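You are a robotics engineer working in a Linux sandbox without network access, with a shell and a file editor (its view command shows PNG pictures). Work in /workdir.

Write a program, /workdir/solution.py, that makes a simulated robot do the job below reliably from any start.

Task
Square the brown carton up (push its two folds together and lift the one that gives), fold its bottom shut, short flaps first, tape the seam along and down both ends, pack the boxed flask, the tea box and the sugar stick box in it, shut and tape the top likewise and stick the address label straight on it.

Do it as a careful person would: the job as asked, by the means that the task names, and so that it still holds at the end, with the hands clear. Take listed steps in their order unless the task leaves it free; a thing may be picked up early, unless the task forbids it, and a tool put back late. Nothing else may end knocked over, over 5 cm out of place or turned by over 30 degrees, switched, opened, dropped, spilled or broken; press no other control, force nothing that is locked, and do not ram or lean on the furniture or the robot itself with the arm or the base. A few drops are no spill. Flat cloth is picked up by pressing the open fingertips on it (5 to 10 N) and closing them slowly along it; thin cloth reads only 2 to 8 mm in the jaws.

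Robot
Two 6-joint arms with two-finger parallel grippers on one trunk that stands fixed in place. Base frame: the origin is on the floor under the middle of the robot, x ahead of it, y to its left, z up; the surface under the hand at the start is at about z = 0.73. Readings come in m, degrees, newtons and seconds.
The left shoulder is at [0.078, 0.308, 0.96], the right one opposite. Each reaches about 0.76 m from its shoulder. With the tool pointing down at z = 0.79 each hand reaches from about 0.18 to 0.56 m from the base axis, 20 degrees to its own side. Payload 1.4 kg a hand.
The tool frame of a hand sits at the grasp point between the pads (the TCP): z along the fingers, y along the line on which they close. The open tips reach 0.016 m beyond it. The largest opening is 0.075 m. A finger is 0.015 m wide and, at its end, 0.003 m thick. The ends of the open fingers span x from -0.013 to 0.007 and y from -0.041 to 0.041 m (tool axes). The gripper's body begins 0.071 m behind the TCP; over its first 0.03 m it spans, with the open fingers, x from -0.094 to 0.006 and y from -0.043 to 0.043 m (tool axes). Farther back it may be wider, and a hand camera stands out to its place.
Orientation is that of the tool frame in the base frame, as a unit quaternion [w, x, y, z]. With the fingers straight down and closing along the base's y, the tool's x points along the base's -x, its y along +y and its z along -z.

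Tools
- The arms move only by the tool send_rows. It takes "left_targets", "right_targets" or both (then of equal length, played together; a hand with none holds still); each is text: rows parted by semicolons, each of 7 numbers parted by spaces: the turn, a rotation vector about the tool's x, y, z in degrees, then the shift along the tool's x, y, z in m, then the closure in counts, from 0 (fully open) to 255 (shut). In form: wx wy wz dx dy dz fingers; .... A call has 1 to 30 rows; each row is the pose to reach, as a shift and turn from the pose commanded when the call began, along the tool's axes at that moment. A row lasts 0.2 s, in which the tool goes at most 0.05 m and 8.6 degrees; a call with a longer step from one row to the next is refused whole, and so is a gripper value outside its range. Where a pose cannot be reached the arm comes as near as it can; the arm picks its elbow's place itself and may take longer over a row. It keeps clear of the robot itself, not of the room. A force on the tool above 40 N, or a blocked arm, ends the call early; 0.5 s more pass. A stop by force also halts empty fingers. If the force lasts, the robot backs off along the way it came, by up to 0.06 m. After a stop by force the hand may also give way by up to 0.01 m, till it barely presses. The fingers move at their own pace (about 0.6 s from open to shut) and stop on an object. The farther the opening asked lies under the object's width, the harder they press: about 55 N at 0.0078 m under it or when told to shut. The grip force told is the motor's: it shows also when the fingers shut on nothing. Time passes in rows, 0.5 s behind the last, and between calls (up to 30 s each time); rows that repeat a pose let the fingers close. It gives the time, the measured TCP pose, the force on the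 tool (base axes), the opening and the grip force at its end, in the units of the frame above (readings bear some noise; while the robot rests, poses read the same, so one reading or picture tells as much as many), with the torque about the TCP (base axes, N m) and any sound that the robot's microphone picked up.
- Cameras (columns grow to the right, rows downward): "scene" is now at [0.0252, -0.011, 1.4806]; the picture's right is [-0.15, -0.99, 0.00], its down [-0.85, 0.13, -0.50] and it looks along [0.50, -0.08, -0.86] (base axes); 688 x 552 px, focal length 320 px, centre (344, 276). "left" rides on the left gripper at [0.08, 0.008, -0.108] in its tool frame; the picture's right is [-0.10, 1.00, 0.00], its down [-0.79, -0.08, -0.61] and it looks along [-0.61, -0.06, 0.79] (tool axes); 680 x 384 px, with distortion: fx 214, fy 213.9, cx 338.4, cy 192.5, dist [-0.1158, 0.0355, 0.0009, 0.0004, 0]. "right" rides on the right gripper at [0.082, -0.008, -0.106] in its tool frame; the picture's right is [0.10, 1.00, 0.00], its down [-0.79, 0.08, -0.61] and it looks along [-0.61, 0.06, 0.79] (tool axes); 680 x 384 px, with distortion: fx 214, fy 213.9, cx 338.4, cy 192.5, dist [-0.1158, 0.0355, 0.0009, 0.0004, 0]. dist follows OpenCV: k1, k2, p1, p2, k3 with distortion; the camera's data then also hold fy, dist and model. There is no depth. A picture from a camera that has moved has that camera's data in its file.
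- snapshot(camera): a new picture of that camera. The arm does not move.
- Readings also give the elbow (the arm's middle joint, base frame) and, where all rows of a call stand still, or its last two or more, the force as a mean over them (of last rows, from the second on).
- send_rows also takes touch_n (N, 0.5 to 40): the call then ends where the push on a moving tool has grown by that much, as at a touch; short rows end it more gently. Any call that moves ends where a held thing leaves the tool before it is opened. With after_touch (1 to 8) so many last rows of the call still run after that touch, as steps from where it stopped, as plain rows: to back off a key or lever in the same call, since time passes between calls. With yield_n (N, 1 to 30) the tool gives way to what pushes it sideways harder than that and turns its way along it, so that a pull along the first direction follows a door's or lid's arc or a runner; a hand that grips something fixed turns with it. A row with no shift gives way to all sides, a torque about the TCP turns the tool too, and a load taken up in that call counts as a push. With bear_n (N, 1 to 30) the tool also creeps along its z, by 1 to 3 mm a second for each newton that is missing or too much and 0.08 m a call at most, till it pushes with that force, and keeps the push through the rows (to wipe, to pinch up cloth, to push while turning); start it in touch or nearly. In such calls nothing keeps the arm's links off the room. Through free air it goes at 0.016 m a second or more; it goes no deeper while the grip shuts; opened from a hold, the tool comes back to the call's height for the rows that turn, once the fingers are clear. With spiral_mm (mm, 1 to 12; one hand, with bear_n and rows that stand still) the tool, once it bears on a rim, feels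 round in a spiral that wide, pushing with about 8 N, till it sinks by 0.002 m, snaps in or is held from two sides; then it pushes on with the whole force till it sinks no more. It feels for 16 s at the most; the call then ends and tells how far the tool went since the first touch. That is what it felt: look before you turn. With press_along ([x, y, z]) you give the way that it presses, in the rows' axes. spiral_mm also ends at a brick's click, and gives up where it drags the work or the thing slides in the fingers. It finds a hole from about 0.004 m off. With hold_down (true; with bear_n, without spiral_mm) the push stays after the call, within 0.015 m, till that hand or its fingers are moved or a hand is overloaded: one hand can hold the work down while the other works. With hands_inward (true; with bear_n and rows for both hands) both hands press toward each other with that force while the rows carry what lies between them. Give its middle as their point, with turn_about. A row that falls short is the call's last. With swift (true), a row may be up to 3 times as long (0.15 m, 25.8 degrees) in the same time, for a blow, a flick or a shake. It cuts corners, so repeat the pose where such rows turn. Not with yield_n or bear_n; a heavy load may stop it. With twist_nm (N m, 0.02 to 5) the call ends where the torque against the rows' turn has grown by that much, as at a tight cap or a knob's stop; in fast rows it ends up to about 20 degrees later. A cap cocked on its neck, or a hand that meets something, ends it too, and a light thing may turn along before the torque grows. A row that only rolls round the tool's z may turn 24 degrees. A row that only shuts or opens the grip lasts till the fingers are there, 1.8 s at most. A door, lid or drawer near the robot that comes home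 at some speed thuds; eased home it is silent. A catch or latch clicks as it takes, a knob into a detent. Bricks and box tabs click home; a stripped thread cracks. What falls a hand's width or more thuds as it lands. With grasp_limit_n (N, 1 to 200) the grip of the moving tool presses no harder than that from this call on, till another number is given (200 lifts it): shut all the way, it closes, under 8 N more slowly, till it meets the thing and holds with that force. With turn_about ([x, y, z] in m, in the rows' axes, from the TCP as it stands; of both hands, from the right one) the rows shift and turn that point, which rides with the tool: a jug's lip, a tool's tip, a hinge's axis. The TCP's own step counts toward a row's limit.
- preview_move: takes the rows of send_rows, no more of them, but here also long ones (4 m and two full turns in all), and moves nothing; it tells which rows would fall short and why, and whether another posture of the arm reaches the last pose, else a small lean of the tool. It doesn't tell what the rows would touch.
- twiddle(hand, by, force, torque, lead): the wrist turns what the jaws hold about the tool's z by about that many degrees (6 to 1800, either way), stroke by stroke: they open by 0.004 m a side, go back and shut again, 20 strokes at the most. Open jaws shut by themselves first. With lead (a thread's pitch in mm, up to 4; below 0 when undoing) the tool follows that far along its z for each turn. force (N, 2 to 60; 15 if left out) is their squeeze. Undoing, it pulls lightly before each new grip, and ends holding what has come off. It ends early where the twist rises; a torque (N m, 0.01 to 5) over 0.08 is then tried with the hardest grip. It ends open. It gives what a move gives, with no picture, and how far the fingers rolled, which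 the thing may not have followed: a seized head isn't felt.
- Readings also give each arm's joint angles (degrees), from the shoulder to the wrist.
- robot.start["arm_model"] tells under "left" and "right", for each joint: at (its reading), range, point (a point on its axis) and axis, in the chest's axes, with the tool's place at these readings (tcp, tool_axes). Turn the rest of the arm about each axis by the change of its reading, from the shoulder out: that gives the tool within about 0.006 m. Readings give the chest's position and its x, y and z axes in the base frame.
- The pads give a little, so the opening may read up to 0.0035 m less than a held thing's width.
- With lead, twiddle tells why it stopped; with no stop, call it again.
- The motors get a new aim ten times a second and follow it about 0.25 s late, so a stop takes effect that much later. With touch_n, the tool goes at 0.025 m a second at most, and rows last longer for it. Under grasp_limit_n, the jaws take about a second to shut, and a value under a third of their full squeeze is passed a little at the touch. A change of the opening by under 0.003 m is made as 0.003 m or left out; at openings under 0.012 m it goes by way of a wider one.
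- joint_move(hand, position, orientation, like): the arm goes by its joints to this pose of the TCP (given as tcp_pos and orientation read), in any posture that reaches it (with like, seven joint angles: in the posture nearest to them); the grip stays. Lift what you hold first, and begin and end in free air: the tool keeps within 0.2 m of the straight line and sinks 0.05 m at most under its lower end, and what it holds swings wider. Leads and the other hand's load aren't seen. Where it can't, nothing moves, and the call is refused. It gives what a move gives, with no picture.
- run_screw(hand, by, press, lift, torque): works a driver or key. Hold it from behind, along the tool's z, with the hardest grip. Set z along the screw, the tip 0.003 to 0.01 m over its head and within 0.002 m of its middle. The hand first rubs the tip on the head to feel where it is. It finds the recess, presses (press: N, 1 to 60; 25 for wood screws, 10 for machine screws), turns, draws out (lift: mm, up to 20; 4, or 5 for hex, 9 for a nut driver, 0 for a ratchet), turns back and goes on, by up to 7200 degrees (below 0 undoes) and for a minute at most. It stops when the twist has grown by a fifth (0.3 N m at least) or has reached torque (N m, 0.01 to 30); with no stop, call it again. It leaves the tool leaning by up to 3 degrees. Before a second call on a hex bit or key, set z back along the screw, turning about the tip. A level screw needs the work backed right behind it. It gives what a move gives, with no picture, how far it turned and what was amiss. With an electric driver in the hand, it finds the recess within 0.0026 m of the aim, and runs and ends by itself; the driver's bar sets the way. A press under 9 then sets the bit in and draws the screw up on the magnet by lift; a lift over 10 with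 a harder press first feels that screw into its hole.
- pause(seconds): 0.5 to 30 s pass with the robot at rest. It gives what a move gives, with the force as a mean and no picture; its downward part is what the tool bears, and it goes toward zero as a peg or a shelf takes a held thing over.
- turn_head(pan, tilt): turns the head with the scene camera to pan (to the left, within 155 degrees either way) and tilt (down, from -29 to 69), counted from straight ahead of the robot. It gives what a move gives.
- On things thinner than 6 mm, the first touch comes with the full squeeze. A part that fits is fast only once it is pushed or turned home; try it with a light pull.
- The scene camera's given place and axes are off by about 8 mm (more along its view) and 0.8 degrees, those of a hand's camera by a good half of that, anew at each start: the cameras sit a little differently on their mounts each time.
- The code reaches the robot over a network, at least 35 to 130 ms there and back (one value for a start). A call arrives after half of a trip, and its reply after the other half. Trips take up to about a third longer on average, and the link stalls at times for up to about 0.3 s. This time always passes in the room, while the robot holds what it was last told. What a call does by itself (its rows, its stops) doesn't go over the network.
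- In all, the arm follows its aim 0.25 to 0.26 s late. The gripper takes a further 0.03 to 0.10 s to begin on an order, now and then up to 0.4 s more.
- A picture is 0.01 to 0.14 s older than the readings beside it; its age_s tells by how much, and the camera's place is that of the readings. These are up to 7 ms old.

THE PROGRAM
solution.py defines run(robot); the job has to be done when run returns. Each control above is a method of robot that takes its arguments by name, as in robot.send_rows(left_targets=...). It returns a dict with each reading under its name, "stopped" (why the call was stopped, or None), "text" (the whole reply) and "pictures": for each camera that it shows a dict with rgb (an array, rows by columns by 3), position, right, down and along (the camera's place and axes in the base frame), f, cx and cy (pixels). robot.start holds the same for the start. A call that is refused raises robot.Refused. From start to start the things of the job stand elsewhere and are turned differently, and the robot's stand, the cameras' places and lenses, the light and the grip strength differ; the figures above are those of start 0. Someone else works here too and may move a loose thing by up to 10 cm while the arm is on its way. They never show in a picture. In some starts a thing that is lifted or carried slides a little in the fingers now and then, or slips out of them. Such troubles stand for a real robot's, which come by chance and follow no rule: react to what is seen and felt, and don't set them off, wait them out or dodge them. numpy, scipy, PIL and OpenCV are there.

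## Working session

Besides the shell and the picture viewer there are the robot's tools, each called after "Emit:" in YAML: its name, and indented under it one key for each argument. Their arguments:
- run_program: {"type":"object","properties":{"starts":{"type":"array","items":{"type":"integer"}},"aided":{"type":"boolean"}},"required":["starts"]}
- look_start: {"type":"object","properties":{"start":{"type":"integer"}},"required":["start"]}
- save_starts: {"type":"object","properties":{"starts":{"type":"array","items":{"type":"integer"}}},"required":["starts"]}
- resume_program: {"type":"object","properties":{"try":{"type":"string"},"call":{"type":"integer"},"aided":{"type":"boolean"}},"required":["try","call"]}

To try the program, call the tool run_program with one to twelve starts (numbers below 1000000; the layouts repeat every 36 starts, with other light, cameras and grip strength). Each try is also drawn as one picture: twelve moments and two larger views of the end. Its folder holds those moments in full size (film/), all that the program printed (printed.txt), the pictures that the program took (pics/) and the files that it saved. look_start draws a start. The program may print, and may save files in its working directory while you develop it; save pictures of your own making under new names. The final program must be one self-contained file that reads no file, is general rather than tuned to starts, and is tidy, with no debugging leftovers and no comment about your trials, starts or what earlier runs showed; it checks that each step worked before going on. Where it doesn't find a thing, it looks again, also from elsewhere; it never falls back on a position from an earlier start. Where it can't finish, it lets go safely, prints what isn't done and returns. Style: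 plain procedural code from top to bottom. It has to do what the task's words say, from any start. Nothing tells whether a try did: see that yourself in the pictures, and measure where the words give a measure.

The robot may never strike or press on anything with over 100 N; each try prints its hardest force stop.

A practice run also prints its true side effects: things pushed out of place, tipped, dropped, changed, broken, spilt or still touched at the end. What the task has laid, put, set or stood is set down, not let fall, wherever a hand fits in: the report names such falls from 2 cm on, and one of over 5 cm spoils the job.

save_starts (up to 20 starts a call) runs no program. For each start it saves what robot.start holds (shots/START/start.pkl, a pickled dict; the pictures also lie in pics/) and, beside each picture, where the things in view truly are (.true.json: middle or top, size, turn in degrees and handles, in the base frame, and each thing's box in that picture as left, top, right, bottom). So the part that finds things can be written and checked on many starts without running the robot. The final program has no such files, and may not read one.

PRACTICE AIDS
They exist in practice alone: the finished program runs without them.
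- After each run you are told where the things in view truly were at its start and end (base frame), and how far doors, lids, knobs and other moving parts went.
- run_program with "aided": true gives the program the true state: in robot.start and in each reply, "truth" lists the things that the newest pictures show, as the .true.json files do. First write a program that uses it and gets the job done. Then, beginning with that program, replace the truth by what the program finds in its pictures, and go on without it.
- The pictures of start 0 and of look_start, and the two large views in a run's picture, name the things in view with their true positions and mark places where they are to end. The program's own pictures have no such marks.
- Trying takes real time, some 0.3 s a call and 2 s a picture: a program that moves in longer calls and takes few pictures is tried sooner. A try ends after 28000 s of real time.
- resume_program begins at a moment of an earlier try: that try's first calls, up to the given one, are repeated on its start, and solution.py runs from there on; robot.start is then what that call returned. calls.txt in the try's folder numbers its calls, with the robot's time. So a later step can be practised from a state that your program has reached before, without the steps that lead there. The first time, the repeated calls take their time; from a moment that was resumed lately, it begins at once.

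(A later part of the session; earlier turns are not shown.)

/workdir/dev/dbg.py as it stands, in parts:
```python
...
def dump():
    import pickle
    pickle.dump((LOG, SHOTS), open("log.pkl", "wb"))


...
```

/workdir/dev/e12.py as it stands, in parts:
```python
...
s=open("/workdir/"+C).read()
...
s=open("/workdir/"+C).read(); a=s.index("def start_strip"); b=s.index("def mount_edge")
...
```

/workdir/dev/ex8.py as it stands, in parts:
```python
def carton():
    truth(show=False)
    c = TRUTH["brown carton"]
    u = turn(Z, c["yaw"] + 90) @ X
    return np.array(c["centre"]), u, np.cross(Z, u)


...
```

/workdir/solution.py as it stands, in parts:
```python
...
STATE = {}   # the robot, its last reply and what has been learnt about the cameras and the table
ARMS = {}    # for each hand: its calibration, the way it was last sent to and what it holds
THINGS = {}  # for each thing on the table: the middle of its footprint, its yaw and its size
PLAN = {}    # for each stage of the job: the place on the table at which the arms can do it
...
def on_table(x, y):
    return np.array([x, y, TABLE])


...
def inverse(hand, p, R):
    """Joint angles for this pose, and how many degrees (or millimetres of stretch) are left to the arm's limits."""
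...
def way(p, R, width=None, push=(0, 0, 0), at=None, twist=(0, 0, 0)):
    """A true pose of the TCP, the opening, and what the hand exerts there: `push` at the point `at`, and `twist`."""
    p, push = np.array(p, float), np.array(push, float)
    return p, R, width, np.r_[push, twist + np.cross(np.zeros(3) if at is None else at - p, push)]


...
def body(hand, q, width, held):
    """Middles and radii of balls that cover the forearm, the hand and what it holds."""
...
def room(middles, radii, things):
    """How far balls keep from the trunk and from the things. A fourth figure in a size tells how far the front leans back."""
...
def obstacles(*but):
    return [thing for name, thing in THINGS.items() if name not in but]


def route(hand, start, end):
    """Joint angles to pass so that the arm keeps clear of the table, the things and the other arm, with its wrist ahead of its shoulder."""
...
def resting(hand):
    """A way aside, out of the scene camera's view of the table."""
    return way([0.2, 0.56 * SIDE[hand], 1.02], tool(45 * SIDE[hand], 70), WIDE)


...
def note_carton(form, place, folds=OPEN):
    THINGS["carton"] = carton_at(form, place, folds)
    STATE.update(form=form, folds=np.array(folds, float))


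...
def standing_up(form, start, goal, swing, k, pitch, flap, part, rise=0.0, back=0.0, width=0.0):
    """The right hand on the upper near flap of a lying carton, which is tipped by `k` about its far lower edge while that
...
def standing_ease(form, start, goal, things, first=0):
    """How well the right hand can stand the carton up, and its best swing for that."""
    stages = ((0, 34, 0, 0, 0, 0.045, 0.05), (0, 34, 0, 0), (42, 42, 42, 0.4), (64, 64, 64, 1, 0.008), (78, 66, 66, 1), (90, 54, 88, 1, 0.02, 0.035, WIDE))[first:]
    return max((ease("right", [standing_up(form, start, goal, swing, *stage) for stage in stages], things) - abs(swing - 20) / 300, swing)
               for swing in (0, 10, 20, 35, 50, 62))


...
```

```bash
cd /workdir && sed -n 1500,1592p solution.py; sed -n 1452,1500p solution.py; cat dev/mk.py; sed -n 1,30p solution.py; sed -n 98,170p solution.py
```

```text
    prepare("flat")
    place_flat()
    over_fold(*pop_open(THINGS["flat"]), 60)


def foot_of(form, start, goal, part):
    """A lying carton's far lower edge, when that has slid this part of the way to where the carton is to stand."""
    depth, _, high = LYING[form]
    foot = goal[0] - turn(Z, goal[1]) @ (SKID[form] + (high / 2 - 0.002) * X)
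    return blend((on_table(*start[0][:2]) + depth / 2 * heading(start[1]), start[1]), (foot, goal[1]), part)


def trail(form, start, goal):
    """Footprints of the lower part of the carton while it is stood up."""
    stages = [(*foot_of(form, start, goal, part), behind, ahead) for part, behind, ahead in ((0.15, 0.11, 0.05), (0.45, 0.08, 0.07), (0.8, 0.05, 0.1))]
    return [(foot + (ahead - behind) / 2 * heading(yaw), yaw, (ahead + behind, LYING[form][1], 0.075)) for foot, yaw, behind, ahead in stages]


def standing_up(form, start, goal, swing, k, pitch, flap, part, rise=0.0, back=0.0, width=0.0):
    """The right hand on the upper near flap of a lying carton, which is tipped by `k` about its far lower edge while that
    edge slides `part` of the way. The hand is pitched by `pitch` and swung by `swing`, the flap raised by `flap`."""
    (depth, _, high), (foot, yaw) = LYING[form], foot_of(form, start, goal, part)
    hinge = (depth - FLAP) * (sin(k) * Z - cos(k) * X) + (high - 0.004) * (cos(k) * Z + sin(k) * X)
    p = foot + rise * Z + turn(Z, yaw) @ (hinge + 0.07 * (sin(flap) * Z - cos(flap) * X) + back * (sin(pitch) * Z - cos(pitch) * X))
    return way(p, turn(Z, yaw) @ turn(Y, pitch) @ tool(swing, 0, -90), width, 0.5 * Z * (k > 0))


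def standing_ease(form, start, goal, things, first=0):
    """How well the right hand can stand the carton up, and its best swing for that."""
    stages = ((0, 34, 0, 0, 0, 0.045, 0.05), (0, 34, 0, 0), (42, 42, 42, 0.4), (64, 64, 64, 1, 0.008), (78, 66, 66, 1), (90, 54, 88, 1, 0.02, 0.035, WIDE))[first:]
    return max((ease("right", [standing_up(form, start, goal, swing, *stage) for stage in stages], things) - abs(swing - 20) / 300, swing)
               for swing in (0, 10, 20, 35, 50, 62))


def clasping(hand, place, out, rise=0.0, push=0.0):
    """Shut fingertips low on a side wall of the lying carton."""
    (depth, width, _), side = LYING[STATE["form"]], SIDE[hand]
    R, outward = tool(place[1] - 68 * side, 45, -90 * side), side * heading(place[1] + 90)
    tip = on_table(*place[0][:2]) + (FLAP + 0.052 - depth / 2) * heading(place[1]) + (width / 2 + 0.004 + out) * outward + (0.02 + rise) * Z
    return way(tip - R @ TIP, R, 0.0, -push * outward, tip)


def shift_lying(start, goal):
    """Slides the lying carton between both hands to where the right hand can stand it up, and returns how it then lies."""
    form, things = STATE["form"], obstacles("carton")

    def at(part, *stage):
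        return lambda hand: clasping(hand, blend(start, roomy, part), *stage)

    PLAN.pop("lying", None)
    roomy = choose("lying", *start[0][:2], start[1], (0, -10, 10), lambda place: 0.3 + clear(carton_at(form, place), things, 0.08),
                   lambda place: 0.3 + min(ease(hand, [clasping(hand, place, 0), clasping(hand, place, 0.05, 0.04)], things) for hand in HANDS),
                   lambda place: standing_ease(form, place, goal, things)[0])
    for hand in HANDS:
        travel(hand, at(0, 0.06, 0.05)(hand))
    confirm_carton()
    both(at(0, 0.025), speed=0.08)
    trim(*HANDS)
    both(*[at(part, 0, 0, 3) for part in (0, 0.5, 1)], at(1, 0), at(1, 0.06, 0.05), speed=0.05, spin=20)
    note_carton(form, roomy)
    rest(*HANDS)
    return find_carton()


def stand_up(goal):
    """Pinches the upper near flap and stands the carton on its far end. `goal` has the yaw of the way it tips."""
    form, start = STATE["form"], find_carton()
    if standing_ease(form, start, goal, obstacles("carton"))[0] < -0.35:
        start = shift_lying(start, goal)
    swing = standing_ease(form, start, goal, obstacles("carton"))[1]

    def at(*stage):
        return standing_up(form, start, goal, swing, *stage)

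    travel("right", at(0, 34, 0, 0, 0, 0.045, 0.05))
    confirm_carton()
    move("right", at(0, 34, 0, 0, 0, 0, 0.05), *[at(0, 34, 5, 0, 0, 0, 0.014)] * 3, at(22, 34, 27, 0, 0, 0, 0.014), speed=0.1, grasp_limit_n=15)
    move("right", at(22, 34, 30, 0))
    check(opening("right") > 0.0015, "the flap isn't in the jaws")
    move("right", at(34, 34, 34, 0.1, 0.004), at(42, 42, 42, 0.4, 0.012), at(55, 55, 55, 0.8, 0.012), at(64, 64, 64, 1, 0.008), speed=0.12, spin=30)
    move("right", at(66, 66, 66, 1, -0.002), at(78, 66, 66, 1, -0.002), speed=0.06, spin=25)
    note_carton(*(("bottom up", goal) if form == "lying" else ("upright", (goal[0], goal[1] + 90))))
    move("right", *[at(78, 66, 72, 1, 0, 0, 0.02)] * 2, at(84, 64, 84, 1, 0, 0, 0.03), at(90, 62, 92, 1, 0, 0, 0.04),
         at(90, 62, 86, 1, 0, 0, WIDE), at(90, 54, 88, 1, 0.02, 0.035, WIDE), speed=0.06)
    rest("right")
    recognise_carton()


def stand_bottom_up():
    prepare()
    stand_up(PLAN["shut bottom up"])


def over_fold(flat, out, first):
    """Leads the lifted fold on from the angle `first` to well past square, so that it springs back to about square."""
    angles = np.linspace(first, 102, 6)
    follow({"left": [at_left_fold(flat, out, 0, 2, 3)] * 6, "right": [opened_to(flat, angle) for angle in angles]}, speed=0.06)
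    move("left", at_left_fold(flat, out + 0.003), at_left_fold(flat, 0.07, 0.06), at_left_fold(flat, 0.14, 0.18))
    THINGS.pop("flat", None)
    note_carton("lying", (flat[0] + 0.085 * heading(flat[1] + 90), flat[1]))
    move("right", *[opened_to(flat, angle) for angle in (*range(115, 146, 10), 145, *range(140, 80, -10))], speed=0.06)
    p, R = pose("right")
    move("right", way(p - 0.05 * heading(flat[1] + 90) + 0.05 * Z, R), speed=0.08)
    rest(*HANDS)
    recognise_carton()


def slide_flat(goal, spots):
    drag(THINGS["flat"], goal, spots, 5)
    THINGS["flat"] = (*goal, THINGS["flat"][2])
    rest(*HANDS)
    survey("flat")


def place_flat():
    """Slides the flat carton to where it is squared, if need be by way of a place where both hands reach it to turn it."""
    (centre, yaw), roomy = PLAN["square"], PLAN["turn"][0]
    for _ in range(7):
        flat, things = THINGS["flat"], obstacles("flat")
        if abs(flat[1] - yaw) > 5:
            goals = [(spot, yaw) for spot in (centre, roomy) if turning_ease((flat, (spot, yaw)), things) > -0.1]
            slide_flat(*((goals[0], FOR_TURNING) if goals else ((roomy, flat[1]), FOR_SLIDING)))
        else:
            PLAN.pop("square at this yaw", None)
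            goal = choose("square at this yaw", *centre[:2], flat[1], (0,), *squaring_ratings(things), span=0.03, step=0.01)
            now, then = (min(rating(place) for rating in squaring_ratings(things)) for place in (flat, goal))
            if now > min(then - 0.2, 0.5):
                return
            slide_flat(goal, FOR_SLIDING)


def square_carton():
    if STATE["form"] == "lying":
        (centre, yaw), angle = find_carton(), max(80 + STATE["shear"], 5)
        flat = (centre - 0.0815 * heading(yaw + 90), yaw)
        travel("left", at_left_fold(flat, 0.008, 0.04))
        travel("right", opened_to((flat[0] - 0.03 * heading(yaw + 90) + 0.03 * Z, yaw), angle))
        move("left", at_left_fold(flat, 0.008), at_left_fold(flat, 0.008, down=3), speed=0.05)
        move("right", opened_to((flat[0] - 0.03 * heading(yaw + 90), yaw), angle), speed=0.06)
        over_fold(flat, 0.003, angle)
        return
    prepare("flat")
#!/usr/bin/env python3
"""mk.py [until=N] [snap=f1,f2] [resume=RUN:CALL] [ex=file] [clean] -> solution.py"""
import sys, glob, base64, zlib, py_compile
a = dict(x.split("=", 1) if "=" in x else (x, 1) for x in sys.argv[1:])
s = "".join(open(f).read() for f in sorted(glob.glob("/workdir/src/[0-9]_*.py")))
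if "clean" not in a:
    res = None
    s = s.replace("            PLAN[stage], score = place, value - cost\n", "            PLAN[stage], score = place, value - cost\n            STATE.setdefault('scores', {})[stage] = value\n")
    if "resume" in a:
        run, call = a["resume"].split(":")
        res = (int(call), base64.b64encode(zlib.compress(open(f"/workdir/runs/{run}/dbg/ck_{call}.pkl", "rb").read())).decode())
    s += "\nTRIES, UNTIL, SNAP, KEEP, RESUME = %d, %d, %r, True, %r\n" % (int(a.get("tries", 6)), int(a.get("until", 99)), a.get("snap", "").split(","), res)
    s += open("/workdir/dev/overlay.py").read()
    if "ex" in a: s += open("/workdir/dev/" + a["ex"]).read()
open("/workdir/solution.py", "w").write(s); py_compile.compile("/workdir/solution.py", doraise=True)
"""Sets up a flat carton, tapes its bottom, packs three boxes, tapes its top and labels it.

Lengths are in metres, angles in degrees, forces in newtons, all in the robot's base frame unless said otherwise.
"""
import re
from contextlib import suppress
from itertools import product

import cv2
import numpy as np
from scipy.ndimage import map_coordinates
from scipy.spatial.transform import Rotation

X, Y, Z = np.eye(3)
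TABLE = 0.73
HANDS = ("left", "right")
SIDE = {"left": 1.0, "right": -1.0}
CHANCE = np.random.default_rng(0)

STATE = {}   # the robot, its last reply and what has been learnt about the cameras and the table
ARMS = {}    # for each hand: its calibration, the way it was last sent to and what it holds
THINGS = {}  # for each thing on the table: the middle of its footprint, its yaw and its size
PLAN = {}    # for each stage of the job: the place on the table at which the arms can do it
DONE = set()


class Trouble(Exception):
    """A step did not work."""


    return (np.abs(normals @ (one[0] - other[0])[:2]) - extent).max()


# ---------------------------------------------------------------- the arms

LIMITS = np.array([[-148, 173], [-88, 118], [2, 175], [-88, 88], [2, 178], [-118, 118]], float)
SAFE_LIMITS = LIMITS + [[0, 0], [0, 0], [18, 0], [0, 0], [0, 0], [0, 0]]
STIFFNESS = np.array([80.0, 80, 80, 10, 10, 10])
FELL_SHORT = " hand out of reach, approached as far as the arm can"
TIP = np.array([0, 0, 0.016])
WIDE = 0.075
HAND_BALLS = np.array([[-0.003, 0, 0.006, 0.011], [-0.01, 0, -0.018, 0.02], [-0.02, 0, -0.042, 0.03], [-0.058, 0, -0.052, 0.028],
                       [-0.015, 0.025, -0.08, 0.026], [-0.015, -0.025, -0.08, 0.026], [-0.072, 0.025, -0.08, 0.026],
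                       [-0.072, -0.025, -0.08, 0.026], [-0.044, 0, -0.12, 0.038], [-0.044, 0, -0.165, 0.04],
                       [0.08, 0, -0.108, 0.022], [0.035, 0, -0.11, 0.015]])
TRUNK = [(on_table(0.04, 0), 0, (0.256, 0.86, 0.14)), (on_table(0, 0), 0, (0.14, 0.14, 0.8)),
         (on_table(0.06, 0.3), 0, (0.1, 0.1, 0.28)), (on_table(0.06, -0.3), 0, (0.1, 0.1, 0.28))]


def root(hand):
    return np.array([0.06, 0.3 * SIDE[hand], 0.96]) + ARMS[hand]["shift"]


def forward(hand, q):
    """Shoulder, elbow, wrist, wrist centre and TCP at these joint angles, and the tool's axes."""
    s, q = -SIDE[hand], np.transpose(q)
    r1 = turn(Z, s * q[0])
    r2 = r1 @ turn(Y, q[1])
    r3 = r2 @ turn(Y, q[2] - 90)
    r4 = r3 @ turn(Y, q[3] - 90)
    r6 = r4 @ turn(X, -s * (q[4] - 90)) @ turn(Z, -s * q[5])
    links = [r1 @ [0.02, 0, 0], r2 @ [0, 0, 0.264], r3 @ [0.245, 0, 0.06], r4 @ [0, 0, -0.074], r6 @ [-0.044, 0, -0.1663]]
    return root(hand) + np.cumsum(links, axis=0), r6 @ np.diag([-1.0, 1, -1])


def inverse(hand, p, R):
    """Joint angles for this pose, and how many degrees (or millimetres of stretch) are left to the arm's limits."""
    s = -SIDE[hand]
    wrist = p - R @ [0.044, 0, 0.1663] - root(hand)
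    yaw = np.degrees(np.arctan2(wrist[1], wrist[0]))
    local = turn(Z, -yaw) @ R @ np.diag([-1.0, 1, -1])
    pitch = wrap(np.degrees(np.arctan2(local[2, 2], -local[0, 2])) - 90) + 90
    side = np.degrees(np.arcsin(np.clip(-local[1, 2], -1, 1)))
    a = np.hypot(wrist[0], wrist[1]) - 0.02 - 0.074 * cos(pitch)
    b = wrist[2] + 0.074 * sin(pitch)
    upper, lower = 0.264, np.hypot(0.245, 0.06)
    d = min(np.hypot(a, b), 0.997 * (upper + lower))
    q2 = 90 - np.degrees(np.arctan2(b, a) + np.arccos(np.clip((upper ** 2 + d ** 2 - lower ** 2) / (2 * upper * d), -1, 1)))
    q3 = np.degrees(np.arccos(np.clip((d ** 2 - upper ** 2 - lower ** 2) / (2 * upper * lower), -1, 1)) + np.arctan2(0.06, 0.245))
    roll = (turn(Y, pitch - 90) @ turn(X, side)).T @ local
    q = np.array([s * yaw, q2, q3, pitch - q2 - q3 + 90, 90 - s * side, -s * np.degrees(np.arctan2(roll[1, 0], roll[0, 0]))])
    return q, min(spare(hand, q), (upper + lower - np.hypot(a, b)) * 1000)


def spare(hand, q):
    read = q - ARMS[hand]["offset"]
    return min((read - LIMITS[:, 0]).min(), (LIMITS[:, 1] - read).min())


def wind_up(hand, q, wrench):
    """How far the soft joints give while the hand exerts this force and torque. An arm that gives much more counts as blocked."""
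    if not wrench.any():
        return np.zeros(6)
    points, R = forward(hand, q)
    s = -SIDE[hand]
    across = turn(Z, s * q[0]) @ Y
    ahead = turn(Z, s * q[0]) @ turn(Y, q[1] + q[2] + q[3] - 180) @ X
    axes = np.array([s * Z, across, across, across, -s * ahead, s * R[:, 2]])
    levers = points[4] - np.vstack([root(hand), points[[0, 1, 2, 3, 3]]])
    give = np.degrees((np.cross(axes, levers) @ wrench[:3] + axes @ wrench[3:]) / STIFFNESS)
    return give * 17 / max(np.linalg.norm(give @ axes), 17)
```

```bash
cd /workdir && grep -l "finds no free way" runs/*/printed.txt | sed 's#runs/##; s#/printed.txt##' | awk -F_ '$1>=120' | while read r; do echo "$r: $(grep -c 'finds no free way' runs/$r/printed.txt) $(grep -m1 'finds no free way' runs/$r/printed.txt | cut -c1-120)"; done; ls runs/153_start246/pics | sed -n 1,80p | tr '\n' ' '
```

```text
127_start138: 1 Trying to stand it bottom up: the right arm finds no free way.
137_start175: 1 Trying to stand it bottom up: the right arm finds no free way.
153_start246: 3 Trying to stand it bottom up: the right arm finds no free way.
000_left.json 000_left.png 000_right.json 000_right.png 000_scene.json 000_scene.png 005_scene.json 005_scene.png 006_scene.json 006_scene.png 007_scene.json 007_scene.png 009_left.json 009_left.png 012_left.json 012_left.png 014_left.json 014_left.png 017_left.json 017_left.png 019_left.json 019_left.png 022_scene.json 022_scene.png 024_right.json 024_right.png 027_right.json 027_right.png 029_right.json 029_right.png 031_right.json 031_right.png 034_right.json 034_right.png 036_scene.json 036_scene.png 037_scene.json 037_scene.png 040_left.json 040_left.png 046_scene.json 046_scene.png 048_scene.json 048_scene.png 057_right.json 057_right.png 063_scene.json 063_scene.png 065_scene.json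 065_scene.png 074_left.json 074_left.png 080_scene.json 080_scene.png 082_scene.json 082_scene.png 089_scene.json 089_scene.png 091_scene.json 091_scene.png 098_scene.json 098_scene.png 100_scene.json 100_scene.png 107_scene.json 107_scene.png 111_scene.json 111_scene.png 127_scene.json 127_scene.png 128_scene.json 128_scene.png 129_scene.json 129_scene.png 130_scene.json 130_scene.png 131_scene.json 131_scene.png 132_scene.json 132_scene.png 
```

```bash
cd /workdir && cat dev/overlay.py | head -120; grep -n -B6 -A6 "finds no free way" runs/137_start175/printed.txt | cut -c1-200; ls runs/137_start175/dbg | grep ck_ | tr '\n' ' '; ls runs/127_start138 runs/127_start138/dbg 2>/dev/null | grep ck_ | tr '\n' ' '
```

```text
# ================================================================ debug overlay
import sys, os, pickle, time, traceback, base64, zlib
DBG = {"calls": 0, "truth": {}, "told": {}, "ang": "", "n": 0}
LOGF = open("log.txt", "w")
os.makedirs("dbg", exist_ok=True)
NAMES = {"boxed flask": "flask", "tea box": "tea", "sugar stick box": "sugar", "red tape gun": "gun", "label feeder": "feeder", "address label": "label",
         "brown carton": "C", "brown carton inside": "in"}


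def log(*words):
    LOGF.write(("%d %.0fs " % (DBG["calls"], STATE["last"]["time_s"] if "last" in STATE else 0)) + " ".join(str(w) for w in words).replace(", ", ",") + "\n")
    LOGF.flush()


def mm(v):
    return (np.asarray(v) * 1000).round().astype(int).tolist()


class Spy:
    def __init__(s, robot):
        s.robot, s.start, s.Refused = robot, robot.start, robot.Refused
        s.note(robot.start)

    def note(s, r):
        for t in r.get("truth", []) or []:
            DBG["truth"][NAMES.get(t["name"], t["name"].replace("brown carton ", ""))] = dict(t, call=DBG["calls"])

    def __getattr__(s, name):
        def call(**k):
            DBG["calls"] += 1
            r = getattr(s.robot, name)(**k)
            s.note(r)
            for key in r:
                if "out of reach" in key:
                    log("SHORT", where(), key[:5], r[key][:110])
            if r.get("heard"):
                DBG["heard"] = DBG.get("heard", "") + " " + str(r["heard"])
            if name == "snapshot":
                DBG["pic"] = r["pictures"][k["camera"]]
                if KEEP:
                    cv2.imwrite("dbg/%03d_%s_%s.jpg" % (DBG["calls"], k["camera"], DBG.get("tag") or where().split(":")[0]), np.asarray(DBG["pic"]["rgb"])[:, :, ::-1], [1, 92])
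            return r
        return call


def where():
    f = sys._getframe(1)
    while f.f_code.co_name in ("move", "both", "travel", "rest", "roll", "follow", "call", "look", "logged", "snap", "survey", "find_carton", "find", "check", "accept_carton", "glance", "__getattr__") and f.f_back:
        f = f.f_back
    return "%s:%d" % (f.f_code.co_name, f.f_lineno)


def changes():
    s, T = "", DBG["truth"]
    for n, t in T.items():
        if "now" in t or t["call"] != DBG["calls"] or (n == "C" and "in" in T and T["in"]["call"] == DBG["calls"] and STATE["form"] in RIM):
            continue
        v = np.r_[np.array(t.get("centre", t.get("top"))) * 1000, t.get("yaw", 0), t.get("tilt", 0)]
        if n == "in" and STATE["form"] not in RIM:
            continue
        if n in DBG["told"] and np.abs(v - DBG["told"][n]).max() > 3.5:
            s += " %s=%s" % (n, v.round().astype(int).tolist())
        if n not in DBG["told"] or np.abs(v - DBG["told"][n]).max() > 3.5:
            DBG["told"][n] = v
    for n, t in sorted(T.items()):
        if "now" in t and n not in ("back wall", "right wall") and t["call"] == DBG["calls"]:
            k = ("k" if "back" in n else n[0]) + n.split()[1][0]
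            if abs(t["now"] - DBG["told"].get(k, 0)) > 2.5:
                DBG["told"][k] = t["now"]
                s += " %s=%d" % (k, t["now"])
    return s


def snap(camera="scene", tag=None):
    DBG["tag"] = tag
    STATE["robot"].snapshot(camera=camera)
    DBG["tag"] = None


_follow = follow


def follow(paths, **k):
    at, trouble = where(), None
    if sys._getframe(2).f_code.co_name == "travel":
        at += "T"
    try:
        _follow(paths, **k)
    except Trouble as e:
        trouble = e
    s = at
    for h in HANDS:
        if h in paths or ARMS[h]["way"][3].any():
            dev = np.linalg.norm(rotvec(read_pose(h)[1] @ ARMS[h]["aim"][1].T))
            s += " |%s%s e%s r%.0f%s F%s o%.1f" % (h[0].upper(), mm(pose(h)[0]) if h in paths else "", mm(lag(h)), skew(h), " D%.1f" % dev if dev > 17 else "", np.round(STATE["last"][h + "_wrist_force"]).astype(int).tolist(), 1000 * opening(h))
    if "right" in paths and sys._getframe(2).f_code.co_name == "roll":
        s += " ro%s" % mm(roller_on(sys._getframe(2).f_locals["box"]))
    log(s, "|" + changes(), DBG.pop("heard", ""), "STOP %s" % trouble if trouble else "")
    if trouble or at.split(":")[0] in SNAP:
        snap("scene", at.replace(":", "_"))
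    if trouble:
        raise trouble


_look = look


def look(camera="scene"):
    state = pickle.dumps(({k: dict(v, pictures=None) if k == "last" else v for k, v in STATE.items() if k != "robot"}, ARMS, THINGS, PLAN, DONE))
    view = _look(camera)
    picture = dict(DBG["pic"], rgb=cv2.imencode(".png", np.asarray(DBG["pic"]["rgb"]))[1])
    pickle.dump((camera, picture, state, {n: t for n, t in DBG["truth"].items() if t["call"] == DBG["calls"]}), open("dbg/look_%03d.pkl" % DBG["calls"], "wb"))
    return view


_find = find


1:Trying to stand it bottom up: the right arm finds no free way.
2-The carton is packed, taped and labelled.
033_left_pick_up.jpg 038_scene_pick_up.jpg 047_right_pick_up.jpg 052_scene_pick_up.jpg 061_left_pick_up.jpg 066_scene_pick_up.jpg 126_right_pick_up.jpg 128_scene_pick_up.jpg 134_scene_pick_up.jpg 190_right_pick_up.jpg 195_scene_pick_up.jpg 283_left_pick_up.jpg 288_scene_pick_up.jpg 303_left_pick_up.jpg 308_scene_pick_up.jpg 323_left_pick_up.jpg 328_scene_pick_up.jpg 390_right_pick_up.jpg 395_scene_pick_up.jpg 455_right_pick_up.jpg 460_scene_pick_up.jpg 501_scene_stick_label.jpg 502_scene_stick_label.jpg 503_scene_stick_label.jpg ck_0.pkl ck_105.pkl ck_109.pkl ck_121.pkl ck_250.pkl ck_267.pkl ck_279.pkl ck_299.pkl ck_30.pkl ck_319.pkl ck_339.pkl ck_452.pkl ck_468.pkl ls: cannot access 'runs/137_start175/dbg': No such file or directory
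```

```bash
cd /workdir && grep -n -B8 -A8 "finds no free way" runs/127_start138/log.txt | cut -c1-200; ls runs/127_start138/dbg | grep look_1[0-2] | tr '\n' ' '; sed -n 120,220p dev/overlay.py; ls dev
```

```text
look_126.pkl 
def find(name, view, tipped=False):
    seen = _find(name, view, tipped)
    t, s = DBG["truth"].get(name), ""
    if tipped and not seen:
        return seen
    if seen:
        s = "%s %.0f" % (mm(THINGS[name][0][:2]), THINGS[name][1]) + " TIPPED" * tipped
        if name == "gun" and (STATE["attitude"][0] or t and t["tilt"] > 8):
            s += " %s/%s" % (STATE["attitude"], t and (t["tilt"], t["centre"][2]))
    if seen and t and t["call"] == DBG["calls"]:
        s += " err %s %.0f" % (mm(THINGS[name][0][:2] - t["centre"][:2]), wrap(THINGS[name][1] - t["yaw"] - 90 * (name in ("feeder", "leaflet")), 180))
    old = DBG.get("f" + name)
    DBG["f" + name] = THINGS.get(name) if seen else None
    if not seen or old is None or apart(old, THINGS[name]) > 0.008 or sys._getframe(1).f_code.co_name == "pick_up":
        DBG["finds"] = DBG.get("finds", "") + " [%s %.2f %s]" % (name, seen, s)
    if sys._getframe(1).f_code.co_name not in ("survey", "<listcomp>", "find_either_way") and DBG.get("finds"):
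        log("  find", DBG.pop("finds", ""))
    return seen


_survey = survey


def survey(*needed, **k):
    try:
        return _survey(*needed, **k)
    finally:
        log("  survey", DBG.pop("finds", ""), changes())


_accept_carton, _match_carton, _bare_length, _find_label = accept_carton, match_carton, bare_length, find_label


def match_carton(view, form, folds, wide):
    found = _match_carton(view, form, folds, wide)
    if wide:
        DBG["wide"] = DBG.get("wide", "") + " %s:%.2f" % (form, found[0])
    return found


def accept_carton(match, form, x):
    try:
        return _accept_carton(match, form, x)
    finally:
        t, s = DBG["truth"].get("in"), ""
        if t and t["call"] == DBG["calls"] and form in RIM:
            s = "err %s %.0f" % (mm(x[:2] - t["top"][:2]), wrap(x[2] - t["yaw"] - 90, 180))
        log("  carton", where(), form, "%.2f" % match, mm(x[:2]), "%.0f" % x[2], "sh%.0f" % x[3], s, DBG.pop("wide", ""), changes())


def bare_length(*a):
    length = _bare_length(*a)
    log("  BARE", mm(length))
    return length


def find_label(*a):
    label, match = _find_label(*a)
    t = DBG["truth"].get("label")
    log("  LABEL %.2f" % match, mm(label[0][:2]), "%.0f" % label[1], "true %s %.0f" % (mm(t["centre"]), t["yaw"]) if t else "")
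    return label, match


_note_slip = note_slip


def note_slip():
    try:
        _note_slip()
    finally:
        (p, R), t, s = pose("right"), DBG["truth"].get("gun"), ""
        for _, spot, grip in (FOR_TAPING, ARMS["right"]["grasp"]):
            s += " err%s tilt %.1f" % (mm(p + R @ grip.T @ (0.029 * Z - spot) - (t["centre"] if t else 0)), np.degrees(np.arccos((R @ grip.T)[2, 2])))
        log("  SLIP", mm(spot - HANDLE), "%.1f" % rotvec(grip @ FOR_TAPING[2].T)[1], s, "true", t and t["tilt"])


_make_plan = make_plan


def make_plan(*a):
    STATE["scores"], t = {}, time.time()
    zones = _make_plan(*a)
    log("  plan", *["%s=%s%d(%.1f)" % (n, mm(p[0][:2]), p[1], STATE["scores"][n]) for n, p in PLAN.items() if n in STATE["scores"] and DBG.get("p" + n) is not p and not DBG.update({"p" + n: p})], "%.1fs" % (time.time() - t))
    return zones


_calibrate_arm = calibrate_arm


def calibrate_arm(hand, *a):
    try:
        _calibrate_arm(hand, *a)
    finally:
        log("  calib", hand, ARMS[hand]["offset"].round(1).tolist(), mm(ARMS[hand]["shift"]), mm(STATE["mount"][hand]))


_check = check


def check(worked, complaint):
S.py
V.py
ap.py
ap2.py
base.py
bl.py
bl2.py
bl3.py
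build.sh
build2.sh
cal.py
cam.py
cams.pkl
cc.py
close.py
coll.py
colours.py
dbg.py
dbg2.py
dry.py
e1.py
e11.py
e12.py
e13.py
e14.py
e15.py
e16.py
e17.py
ed.py
ends.py
ex1.py
ex10.py
ex11.py
ex12.py
ex13.py
ex14.py
ex15.py
ex16.py
ex17.py
ex18.py
ex19.py
ex2.py
ex20.py
ex21.py
ex22.py
ex23.py
ex24.py
ex25.py
ex26.py
ex27.py
ex28.py
ex29.py
ex3.py
ex30.py
ex31.py
ex32.py
ex33.py
ex34.py
ex35.py
ex36.py
ex37.py
ex38.py
ex39.py
ex4.py
ex40.py
ex41.py
ex42.py
ex43.py
ex44.py
ex45.py
ex46.py
ex5.py
ex6.py
ex7.py
ex8.py
ex9.py
fc.py
ff.py
fingers.py
fingers2.py
first.py
flaps.py
flip.py
ft.py
fttrue.py
fw.py
g1.py
g2.py
gun.py
gun2.py
gunback.py
guns.py
gunset.py
h1.py
h2.py
h3.py
h4.py
h5.py
h6.py
h7.py
handerr.py
handerr2.py
handover.pkl
held.py
held2.py
held3.py
held4.py
hold.py
hold2.py
incarton.py
kin.py
label.py
layouts.pkl
layouts.py
le.py
lf.py
lg.py
lights.py
lookat.py
mk.py
mock.py
mont.py
motion.py
motion2.py
nf.py
ns.py
ns2.py
off.py
overlay.py
pack.py
pk.py
plate.py
q1.py
q2.py
q3.py
rc.py
rc2.py
sc.py
sc2.py
scan.py
sl.py
slip.py
sq.py
sq2.py
starterr.py
steps.py
steps2.py
steps3.py
steps4.py
steps5.py
steps6.py
su.py
sweep_lf.py
t.py
t1.py
t10.py
t11.py
t12.py
t13.py
t14.py
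t2.py
t3.py
t4.py
t5.py
t6.py
t7.py
t8.py
t9.py
tape.py
tapes.py
tp.py
truecam.py
ts.py
unused.py
up.py
up2.py
vis.py
wall_scan.py
x1.py
x2.py
x3.py
x4.py
x5.py
x6.py
x7.py
x8.py
x9.py
```

```bash
cd /workdir && cat > dev/rt.py <<'EOF'
"""Collects lying states and times the planner on them."""
import sys, glob, pickle, time, importlib.util, os
import numpy as np
def load(path):
    spec = importlib.util.spec_from_file_location("S", path); S = importlib.util.module_from_spec(spec); spec.loader.exec_module(S); return S
if not os.path.exists("dev/lying.pkl"):
    out = {}
    for d in sorted(glob.glob("runs/*/dbg")):
        run = d.split("/")[1]
        if int(run.split("_")[0]) < 110: continue
        for f in sorted(glob.glob(d + "/look_*.pkl")):
            if int(f[-7:-4]) > 200: break
            try:
                st = pickle.loads(pickle.load(open(f, "rb"))[2])
            except Exception as e:
                continue
            if st[0]["form"] == "lying" and "shut bottom up" in st[3] and "carton" in st[2]:
                out.setdefault(run, []).append((f, st))
    pickle.dump(out, open("dev/lying.pkl", "wb"))
out = pickle.load(open("dev/lying.pkl", "rb"))
print(len(out), {k: len(v) for k, v in list(out.items())[-70:]})
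EOF
python3 dev/rt.py; grep -n "free way" -r runs/127_start138/printed.txt; sed -n '/^1[01][0-9] /p' runs/127_start138/log.txt | cut -c1-190 | tail -30; nproc
```

```text
29 {'110_start12': 5, '110_start27': 5, '111_start12': 5, '111_start21': 2, '115_start71': 5, '116_start43': 5, '116_start50': 5, '122_start83': 5, '122_start85': 5, '122_start91': 2, '123_start91': 2, '127_start121': 1, '127_start126': 5, '134_start140': 2, '134_start153': 3, '135_start85': 1, '139_start185': 5, '145_start199': 5, '145_start200': 5, '145_start201': 13, '145_start202': 5, '145_start203': 5, '145_start204': 5, '145_start205': 5, '145_start206': 9, '145_start207': 5, '145_start208': 5, '145_start209': 5, '145_start210': 5}
1:Trying to stand it bottom up: the right arm finds no free way.
100 176s over_fold:1408 |L[400,111,919] e[0,1,-5] r0 F[-1,0,-3] o0.0 |R e[0,3,4] r1 F[-2,-2,4] o0.0 |  
101 182s over_fold:1411 |R[410,-271,916] e[0,12,2] r2 F[-4,1,4] o0.0 | C=[410,-177,732,-91,0]  
102 184s over_fold:1413 |R[410,-320,961] e[-1,1,-5] r1 F[0,1,0] o0.0 | lw=79  
103 187s over_fold:1414T |L[200,559,1018] e[0,-1,-2] r1 F[1,1,0] o74.6 |  
104 190s over_fold:1414T |R[200,-564,1021] e[0,-4,1] r1 F[1,-1,2] o74.9 |  
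105 190s   find  [flat 0.00 ]
105 190s   carton recognise_carton:933 lying 0.81 [409,-181] -1 sh-9   lying:0.81 bottom up:0.79 
105 190s ===== 2 stand it bottom up real 169s
106 190s   carton prepare:2388 lying 0.81 [409,-181] -1 sh-9   
107 190s   survey  
107 190s   plan lift=[500,-170]60(0.8) 0.2s
108 190s   carton stand_up:1518 lying 0.81 [409,-181] -1 sh-9   
109 190s   find  [flat 0.00 ]
109 190s   carton recognise_carton:933 lying 0.81 [409,-181] -1 sh-9   lying:0.81 bottom up:0.79 
109 190s ===== 2 stand it bottom up real 180s
110 190s   carton prepare:2388 lying 0.81 [409,-181] -1 sh-9   
111 190s   survey  
111 190s   plan lift=[500,-170]60(0.8) 0.2s
112 190s   carton stand_up:1518 lying 0.81 [409,-181] -1 sh-9   
113 202s stand_up:1526T |R[251,-178,930] e[1,0,2] r1 F[0,0,2] o49.9 |  
115 206s stand_up:1528 |R[371,-181,992] e[-2,0,-1] r1 F[0,-1,-1] o14.3 | C=[427,-177,779,-91,21]  
116 207s stand_up:1529 |R[375,-179,1000] e[0,1,4] r1 F[2,1,1] o3.1 | C=[423,-176,781,-91,24] kb=-7 ft=4  
117 209s stand_up:1531 |R[354,-125,1050] e[2,0,4] r2 F[-2,-2,-4] o3.1 | C=[270,-127,848,-86,60] kb=-2 ft=1  
118 211s stand_up:1532 |R[416,-122,1025] e[5,-2,14] r3 F[1,2,3] o3.1 | C=[299,-125,860,-86,75] kb=11 ft=5  
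119 215s stand_up:1534 |R[461,-117,1036] e[2,-1,0] r0 F[1,0,0] o74.9 | kb=1 ft=1 lw=76  
2
```

```bash
cd /workdir && grep -n "ck_" -B6 -A3 dev/overlay.py | head -60; cat > dev/rt2.py <<'EOF'
"""Times the planner on ways to a lying carton."""
import sys, glob, pickle, time, importlib.util, os, copy
import numpy as np
def load(path):
    spec = importlib.util.spec_from_file_location("S", path); S = importlib.util.module_from_spec(spec); spec.loader.exec_module(S); return S
S = load(sys.argv[1])
st = pickle.load(open("runs/127_start138/dbg/ck_105.pkl", "rb"))
print(type(st), len(st), [type(x) for x in st])
EOF
python3 dev/rt2.py solution.py
```

```text
128-        if name == "gun" and (STATE["attitude"][0] or t and t["tilt"] > 8):
129-            s += " %s/%s" % (STATE["attitude"], t and (t["tilt"], t["centre"][2]))
130-    if seen and t and t["call"] == DBG["calls"]:
131-        s += " err %s %.0f" % (mm(THINGS[name][0][:2] - t["centre"][:2]), wrap(THINGS[name][1] - t["yaw"] - 90 * (name in ("feeder", "leaflet")), 180))
132-    old = DBG.get("f" + name)
133-    DBG["f" + name] = THINGS.get(name) if seen else None
134:    if not seen or old is None or apart(old, THINGS[name]) > 0.008 or sys._getframe(1).f_code.co_name == "pick_up":
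135-        DBG["finds"] = DBG.get("finds", "") + " [%s %.2f %s]" % (name, seen, s)
136-    if sys._getframe(1).f_code.co_name not in ("survey", "<listcomp>", "find_either_way") and DBG.get("finds"):
137-        log("  find", DBG.pop("finds", ""))
--
227-class Done(Exception):
228-    pass
229-
230-
231-def checkpoint(name, extra=None):
232-    state = {k: v for k, v in STATE.items() if k not in ("robot", "last")}
233:    pickle.dump((state, ARMS, THINGS, PLAN, DONE), open("dbg/ck_%d.pkl" % DBG["calls"], "wb"))
234-    log("=====", name, "real %.0fs" % (time.time() - T0))
235-
236-
<class 'tuple'> 5 [<class 'dict'>, <class 'dict'>, <class 'dict'>, <class 'dict'>, <class 'set'>]
```

```bash
cd /workdir && cat > dev/rt2.py <<'EOF'
"""Times the planner on ways to a lying carton."""
import sys, glob, pickle, time, importlib.util, os, copy
import numpy as np
def load(path):
    spec = importlib.util.spec_from_file_location("S", path); S = importlib.util.module_from_spec(spec); spec.loader.exec_module(S); return S
S = load(sys.argv[1])
state, arms, things, plan, done = pickle.load(open("runs/127_start138/dbg/ck_105.pkl", "rb"))
S.STATE.update(state); S.ARMS.update(arms); S.THINGS.update(things); S.PLAN.update(plan)
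S.present_body = lambda hand: S.body(hand, S.inverse(hand, *S.resting(hand)[:2])[0], S.WIDE, [])
goal = plan["shut bottom up"]
class Count:
    def __init__(s, seed): s.g, s.n = np.random.default_rng(seed), 0
    def __getattr__(s, name):
        return getattr(s.g, name)
q0 = S.inverse("right", *S.resting("right")[:2])[0]
S.ARMS["right"]["way"] = S.way(*S.resting("right")[:2], 0.05)
for x, y, yaw in [(x, y, yaw) for x in (0.385, 0.40, 0.415) for y in (-0.12, -0.18, -0.26) for yaw in (-6, 0, 6)]:
    start = (S.on_table(x, y), yaw)
    S.note_carton("lying", start)
    e, swing = S.standing_ease("lying", start, goal, S.obstacles("carton"))
    if e < -0.35:
        print(x, y, yaw, "shift %.2f" % e); continue
    w = S.standing_up("lying", start, goal, swing, 0, 34, 0, 0, 0, 0.045, 0.05)
    q1 = S.inverse("right", *w[:2])[0]
    res = []
    for seed in range(int(sys.argv[2])):
        S.CHANCE = np.random.default_rng(seed); t = time.time()
        try:
            path = S.route("right", q0, q1); res.append("%d:%.1fs" % (len(path), time.time() - t))
        except S.Trouble:
            res.append("FAIL:%.1fs" % (time.time() - t))
    m, r = S.body("right", q1, 0.05, [])
    print(x, y, yaw, "ease %.2f swing %d" % (e, swing), q1.round().astype(int), "room %.3f" % S.room(m, r, S.obstacles()), "trunk %.3f" % S.room(m, r, []), *res, flush=True)
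EOF
timeout 550 python3 dev/rt2.py solution.py 3
```

```text
0.385 -0.12 -6 ease 0.15 swing 35 [ 75 -30 167 -13 125 -48] room 0.018 trunk 0.018 2:0.5s 2:0.5s 2:0.5s
0.385 -0.12 0 ease -0.07 swing 20 [ 77 -26 160   1 133 -42] room -0.001 trunk -0.001 2:0.3s 2:0.3s 3:0.3s
0.385 -0.12 6 ease 0.26 swing 20 [ 73 -38 166   2 125 -51] room 0.021 trunk 0.026 2:0.6s 3:0.7s 2:0.5s
0.385 -0.18 -6 ease 0.35 swing 20 [ 74 -36 164  10 135 -39] room 0.021 trunk 0.022 2:0.4s 2:1.6s 2:0.4s
0.385 -0.18 0 ease 0.70 swing 10 [ 74 -34 162  17 138 -37] room 0.018 trunk 0.018 2:0.4s 2:0.5s 2:0.4s
0.385 -0.18 6 ease 0.65 swing 0 [ 73 -33 161  22 140 -37] room 0.014 trunk 0.014 2:0.5s 2:0.5s 2:0.3s
0.385 -0.26 -6 ease -0.18 swing 0 [ 67 -36 161  31 143 -28] room -0.002 trunk -0.002 2:0.3s 2:0.3s 2:0.2s
0.385 -0.26 0 shift -0.38
0.385 -0.26 6 shift -1.40
0.4 -0.12 -6 ease 0.21 swing 35 [ 70 -28 166 -16 121 -51] room 0.022 trunk 0.022 2:0.4s 2:0.5s 2:0.4s
0.4 -0.12 0 ease 0.56 swing 20 [ 72 -25 161  -3 129 -46] room 0.011 trunk 0.011 2:0.3s 2:0.3s 2:0.4s
0.4 -0.12 6 ease 0.53 swing 10 [ 72 -25 159   4 132 -46] room 0.011 trunk 0.011 2:0.3s 2:0.4s 2:0.4s
0.4 -0.18 -6 ease 0.50 swing 10 [ 71 -22 156  14 139 -33] room 0.011 trunk 0.011 2:0.4s 3:0.4s 2:0.4s
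0.4 -0.18 0 ease 0.63 swing 10 [ 69 -34 163  11 134 -44] room 0.021 trunk 0.033 2:0.6s 2:0.5s 2:0.4s
0.4 -0.18 6 ease 0.81 swing 0 [ 68 -33 162  16 137 -44] room 0.020 trunk 0.029 2:1.9s 2:0.8s 2:0.4s
0.4 -0.26 -6 ease 0.28 swing 0 [ 61 -36 162  24 140 -37] room 0.013 trunk 0.013 2:0.3s 2:0.4s 2:0.3s
0.4 -0.26 0 shift -0.38
0.4 -0.26 6 shift -1.40
0.415 -0.12 -6 ease 0.64 swing 20 [ 71 -14 154  -4 133 -42] room 0.013 trunk 0.013 2:0.4s 2:0.3s 2:0.4s
0.415 -0.12 0 ease 1.00 swing 20 [ 68 -23 160  -6 126 -50] room 0.021 trunk 0.025 2:0.7s 2:0.4s 2:0.4s
0.415 -0.12 6 ease 0.97 swing 10 [ 67 -23 159   0 129 -51] room 0.021 trunk 0.026 2:0.9s 3:0.5s 2:0.9s
0.415 -0.18 -6 ease 0.97 swing 10 [ 67 -21 156   9 137 -39] room 0.021 trunk 0.027 3:1.6s 2:0.7s 2:0.6s
0.415 -0.18 0 ease 0.93 swing 0 [ 66 -20 155  14 139 -38] room 0.020 trunk 0.029 2:0.8s 2:1.3s 3:1.1s
0.415 -0.18 6 ease 0.81 swing 0 [ 63 -31 162  10 134 -50] room 0.020 trunk 0.038 2:0.4s 2:0.6s 2:0.4s
0.415 -0.26 -6 ease 0.32 swing 0 [ 56 -34 162  17 137 -43] room 0.020 trunk 0.025 2:0.6s 2:0.4s 2:0.5s
0.415 -0.26 0 shift -0.45
0.415 -0.26 6 shift -1.06
```

```bash
cd /workdir && cat > dev/rt3.py <<'EOF'
"""Finds places of a lying carton at which the planner has a hard time."""
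import sys, glob, pickle, time, importlib.util, os, copy
import numpy as np
def load(path):
    spec = importlib.util.spec_from_file_location("S", path); S = importlib.util.module_from_spec(spec); spec.loader.exec_module(S); return S
S = load(sys.argv[1])
state, arms, things, plan, done = pickle.load(open("runs/127_start138/dbg/ck_105.pkl", "rb"))
S.STATE.update(state); S.ARMS.update(arms); S.THINGS.update(things); S.PLAN.update(plan)
S.present_body = lambda hand: S.body(hand, S.inverse(hand, *S.resting(hand)[:2])[0], S.WIDE, [])
goal = plan["shut bottom up"]
q0 = S.inverse("right", *S.resting("right")[:2])[0]
S.ARMS["right"]["way"] = S.way(*S.resting("right")[:2], 0.05)
g = np.random.default_rng(int(sys.argv[2])); t0 = time.time(); n = 0
while time.time() - t0 < 150:
    x, y, yaw = g.uniform(0.39, 0.425), g.uniform(-0.25, -0.12), g.uniform(-8, 8)
    start = (S.on_table(x, y), yaw)
    S.note_carton("lying", start)
    e, swing = S.standing_ease("lying", start, goal, S.obstacles("carton"))
    if e < -0.35: continue
    n += 1
    w = S.standing_up("lying", start, goal, swing, 0, 34, 0, 0, 0, 0.045, 0.05)
    q1 = S.inverse("right", *w[:2])[0]
    res = []
    for seed in range(6):
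        S.CHANCE = np.random.default_rng(seed); t = time.time()
        try:
            path = S.route("right", q0, q1); res.append("%d:%.1fs" % (len(path), time.time() - t))
        except S.Trouble:
            res.append("FAIL:%.1fs" % (time.time() - t))
        if seed == 0 and time.time() - t < 1.6: break
    else:
        m, r = S.body("right", q1, 0.05, [])
        print("(%.4f, %.4f, %.1f)," % (x, y, yaw), "ease %.2f swing %d" % (e, swing), q1.round().astype(int), "room %.3f" % S.room(m, r, S.obstacles()), "trunk %.3f" % S.room(m, r, []), *res, flush=True)
print(n, "places")
EOF
export OMP_NUM_THREADS=1; (python3 dev/rt3.py solution.py 1 > /tmp/a.txt & python3 dev/rt3.py solution.py 2 > /tmp/b.txt; wait); cat /tmp/a.txt /tmp/b.txt
```

```text
(0.4047, -0.1636, -0.7), ease 0.97 swing 10 [ 69 -26 159   8 135 -42] room 0.021 trunk 0.021 3:1.8s 2:0.7s 2:2.2s 3:1.7s 3:2.0s 2:1.3s
(0.4141, -0.1850, -6.8), ease 0.97 swing 10 [ 67 -21 156   9 137 -38] room 0.021 trunk 0.027 3:1.7s 2:0.7s 2:0.6s 2:0.6s 2:0.8s 2:0.6s
(0.4071, -0.2223, -5.9), ease 0.93 swing 0 [ 65 -22 155  21 142 -31] room 0.020 trunk 0.020 2:2.1s 3:0.7s 2:0.4s 2:0.5s 2:3.5s 2:0.6s
(0.4119, -0.1598, 0.3), ease 0.97 swing 10 [ 67 -26 160   5 133 -45] room 0.021 trunk 0.029 3:1.6s 2:0.4s 2:0.4s 2:1.2s 2:0.6s 2:0.6s
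(0.4112, -0.1452, 2.1), ease 0.97 swing 10 [ 68 -25 159   4 132 -46] room 0.021 trunk 0.024 3:1.6s 3:0.7s 2:1.0s 3:1.7s 3:2.1s 2:1.3s
(0.4056, -0.2017, -0.4), ease 0.93 swing 0 [ 66 -26 158  18 140 -37] room 0.020 trunk 0.025 2:3.4s 3:0.6s 2:0.4s 2:1.1s 3:2.1s 2:3.3s
(0.4224, -0.1691, -6.1), ease 0.97 swing 10 [ 66 -17 154   6 136 -39] room 0.021 trunk 0.030 3:1.7s 3:0.5s 2:0.6s 2:0.7s 2:0.7s 2:1.3s
(0.3995, -0.1751, 4.9), ease 0.93 swing 0 [ 69 -28 160  16 138 -40] room 0.020 trunk 0.025 FAIL:4.5s 2:0.5s 2:2.2s 2:2.2s 3:2.1s 2:2.9s
(0.4083, -0.1877, 0.7), ease 0.93 swing 0 [ 67 -24 157  16 139 -38] room 0.020 trunk 0.028 2:3.0s 3:0.8s 2:2.2s 2:2.1s 3:2.1s 3:3.1s
(0.4118, -0.1852, -7.4), ease 0.97 swing 10 [ 68 -20 155  11 138 -36] room 0.021 trunk 0.024 3:1.8s 2:0.7s 2:0.6s 2:0.8s 2:0.8s 2:1.3s
(0.4067, -0.1669, -1.9), ease 0.97 swing 10 [ 69 -25 158   8 136 -41] room 0.021 trunk 0.021 3:1.7s 2:0.7s 3:1.2s 3:1.7s 3:2.0s 2:1.3s
118 places
(0.4130, -0.1769, -5.6), ease 0.97 swing 10 [ 68 -21 156   9 137 -38] room 0.021 trunk 0.024 3:1.7s 2:0.7s 2:0.6s 2:0.8s 2:0.8s 2:1.3s
(0.4079, -0.1341, 4.4), ease 0.97 swing 10 [ 69 -26 160   3 131 -48] room 0.021 trunk 0.022 2:2.1s 3:0.6s 2:1.1s 3:2.1s 2:1.8s 2:1.3s
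(0.4141, -0.1778, -7.3), ease 0.97 swing 10 [ 68 -18 154  10 138 -36] room 0.021 trunk 0.023 2:3.9s 2:0.7s 3:1.2s 2:0.9s 3:1.1s 2:1.3s
(0.3965, -0.1906, 2.7), ease 0.93 swing 0 [ 70 -29 160  19 140 -37] room 0.020 trunk 0.020 FAIL:4.6s 2:0.5s 2:0.4s 3:3.5s FAIL:4.8s FAIL:4.5s
(0.4064, -0.1735, 2.0), ease 0.93 swing 0 [ 69 -22 156  15 140 -38] room 0.020 trunk 0.021 FAIL:4.7s 3:4.2s FAIL:4.7s 3:2.0s 3:2.0s FAIL:4.4s
(0.3986, -0.1721, -1.0), ease 0.97 swing 10 [ 71 -29 160  11 136 -40] room 0.021 trunk 0.021 2:2.2s 2:1.7s 2:2.1s 2:2.2s 3:1.9s 2:2.8s
(0.4062, -0.2192, -5.4), ease 0.91 swing 0 [ 66 -22 156  21 142 -31] room 0.019 trunk 0.019 2:2.0s 3:0.6s 2:0.4s 2:0.8s 2:1.3s 2:0.5s
(0.4151, -0.1910, -3.5), ease 0.93 swing 0 [ 66 -17 153  17 141 -33] room 0.020 trunk 0.029 2:2.1s 2:3.5s 3:1.7s 2:1.2s 3:2.7s 2:0.6s
108 places
```

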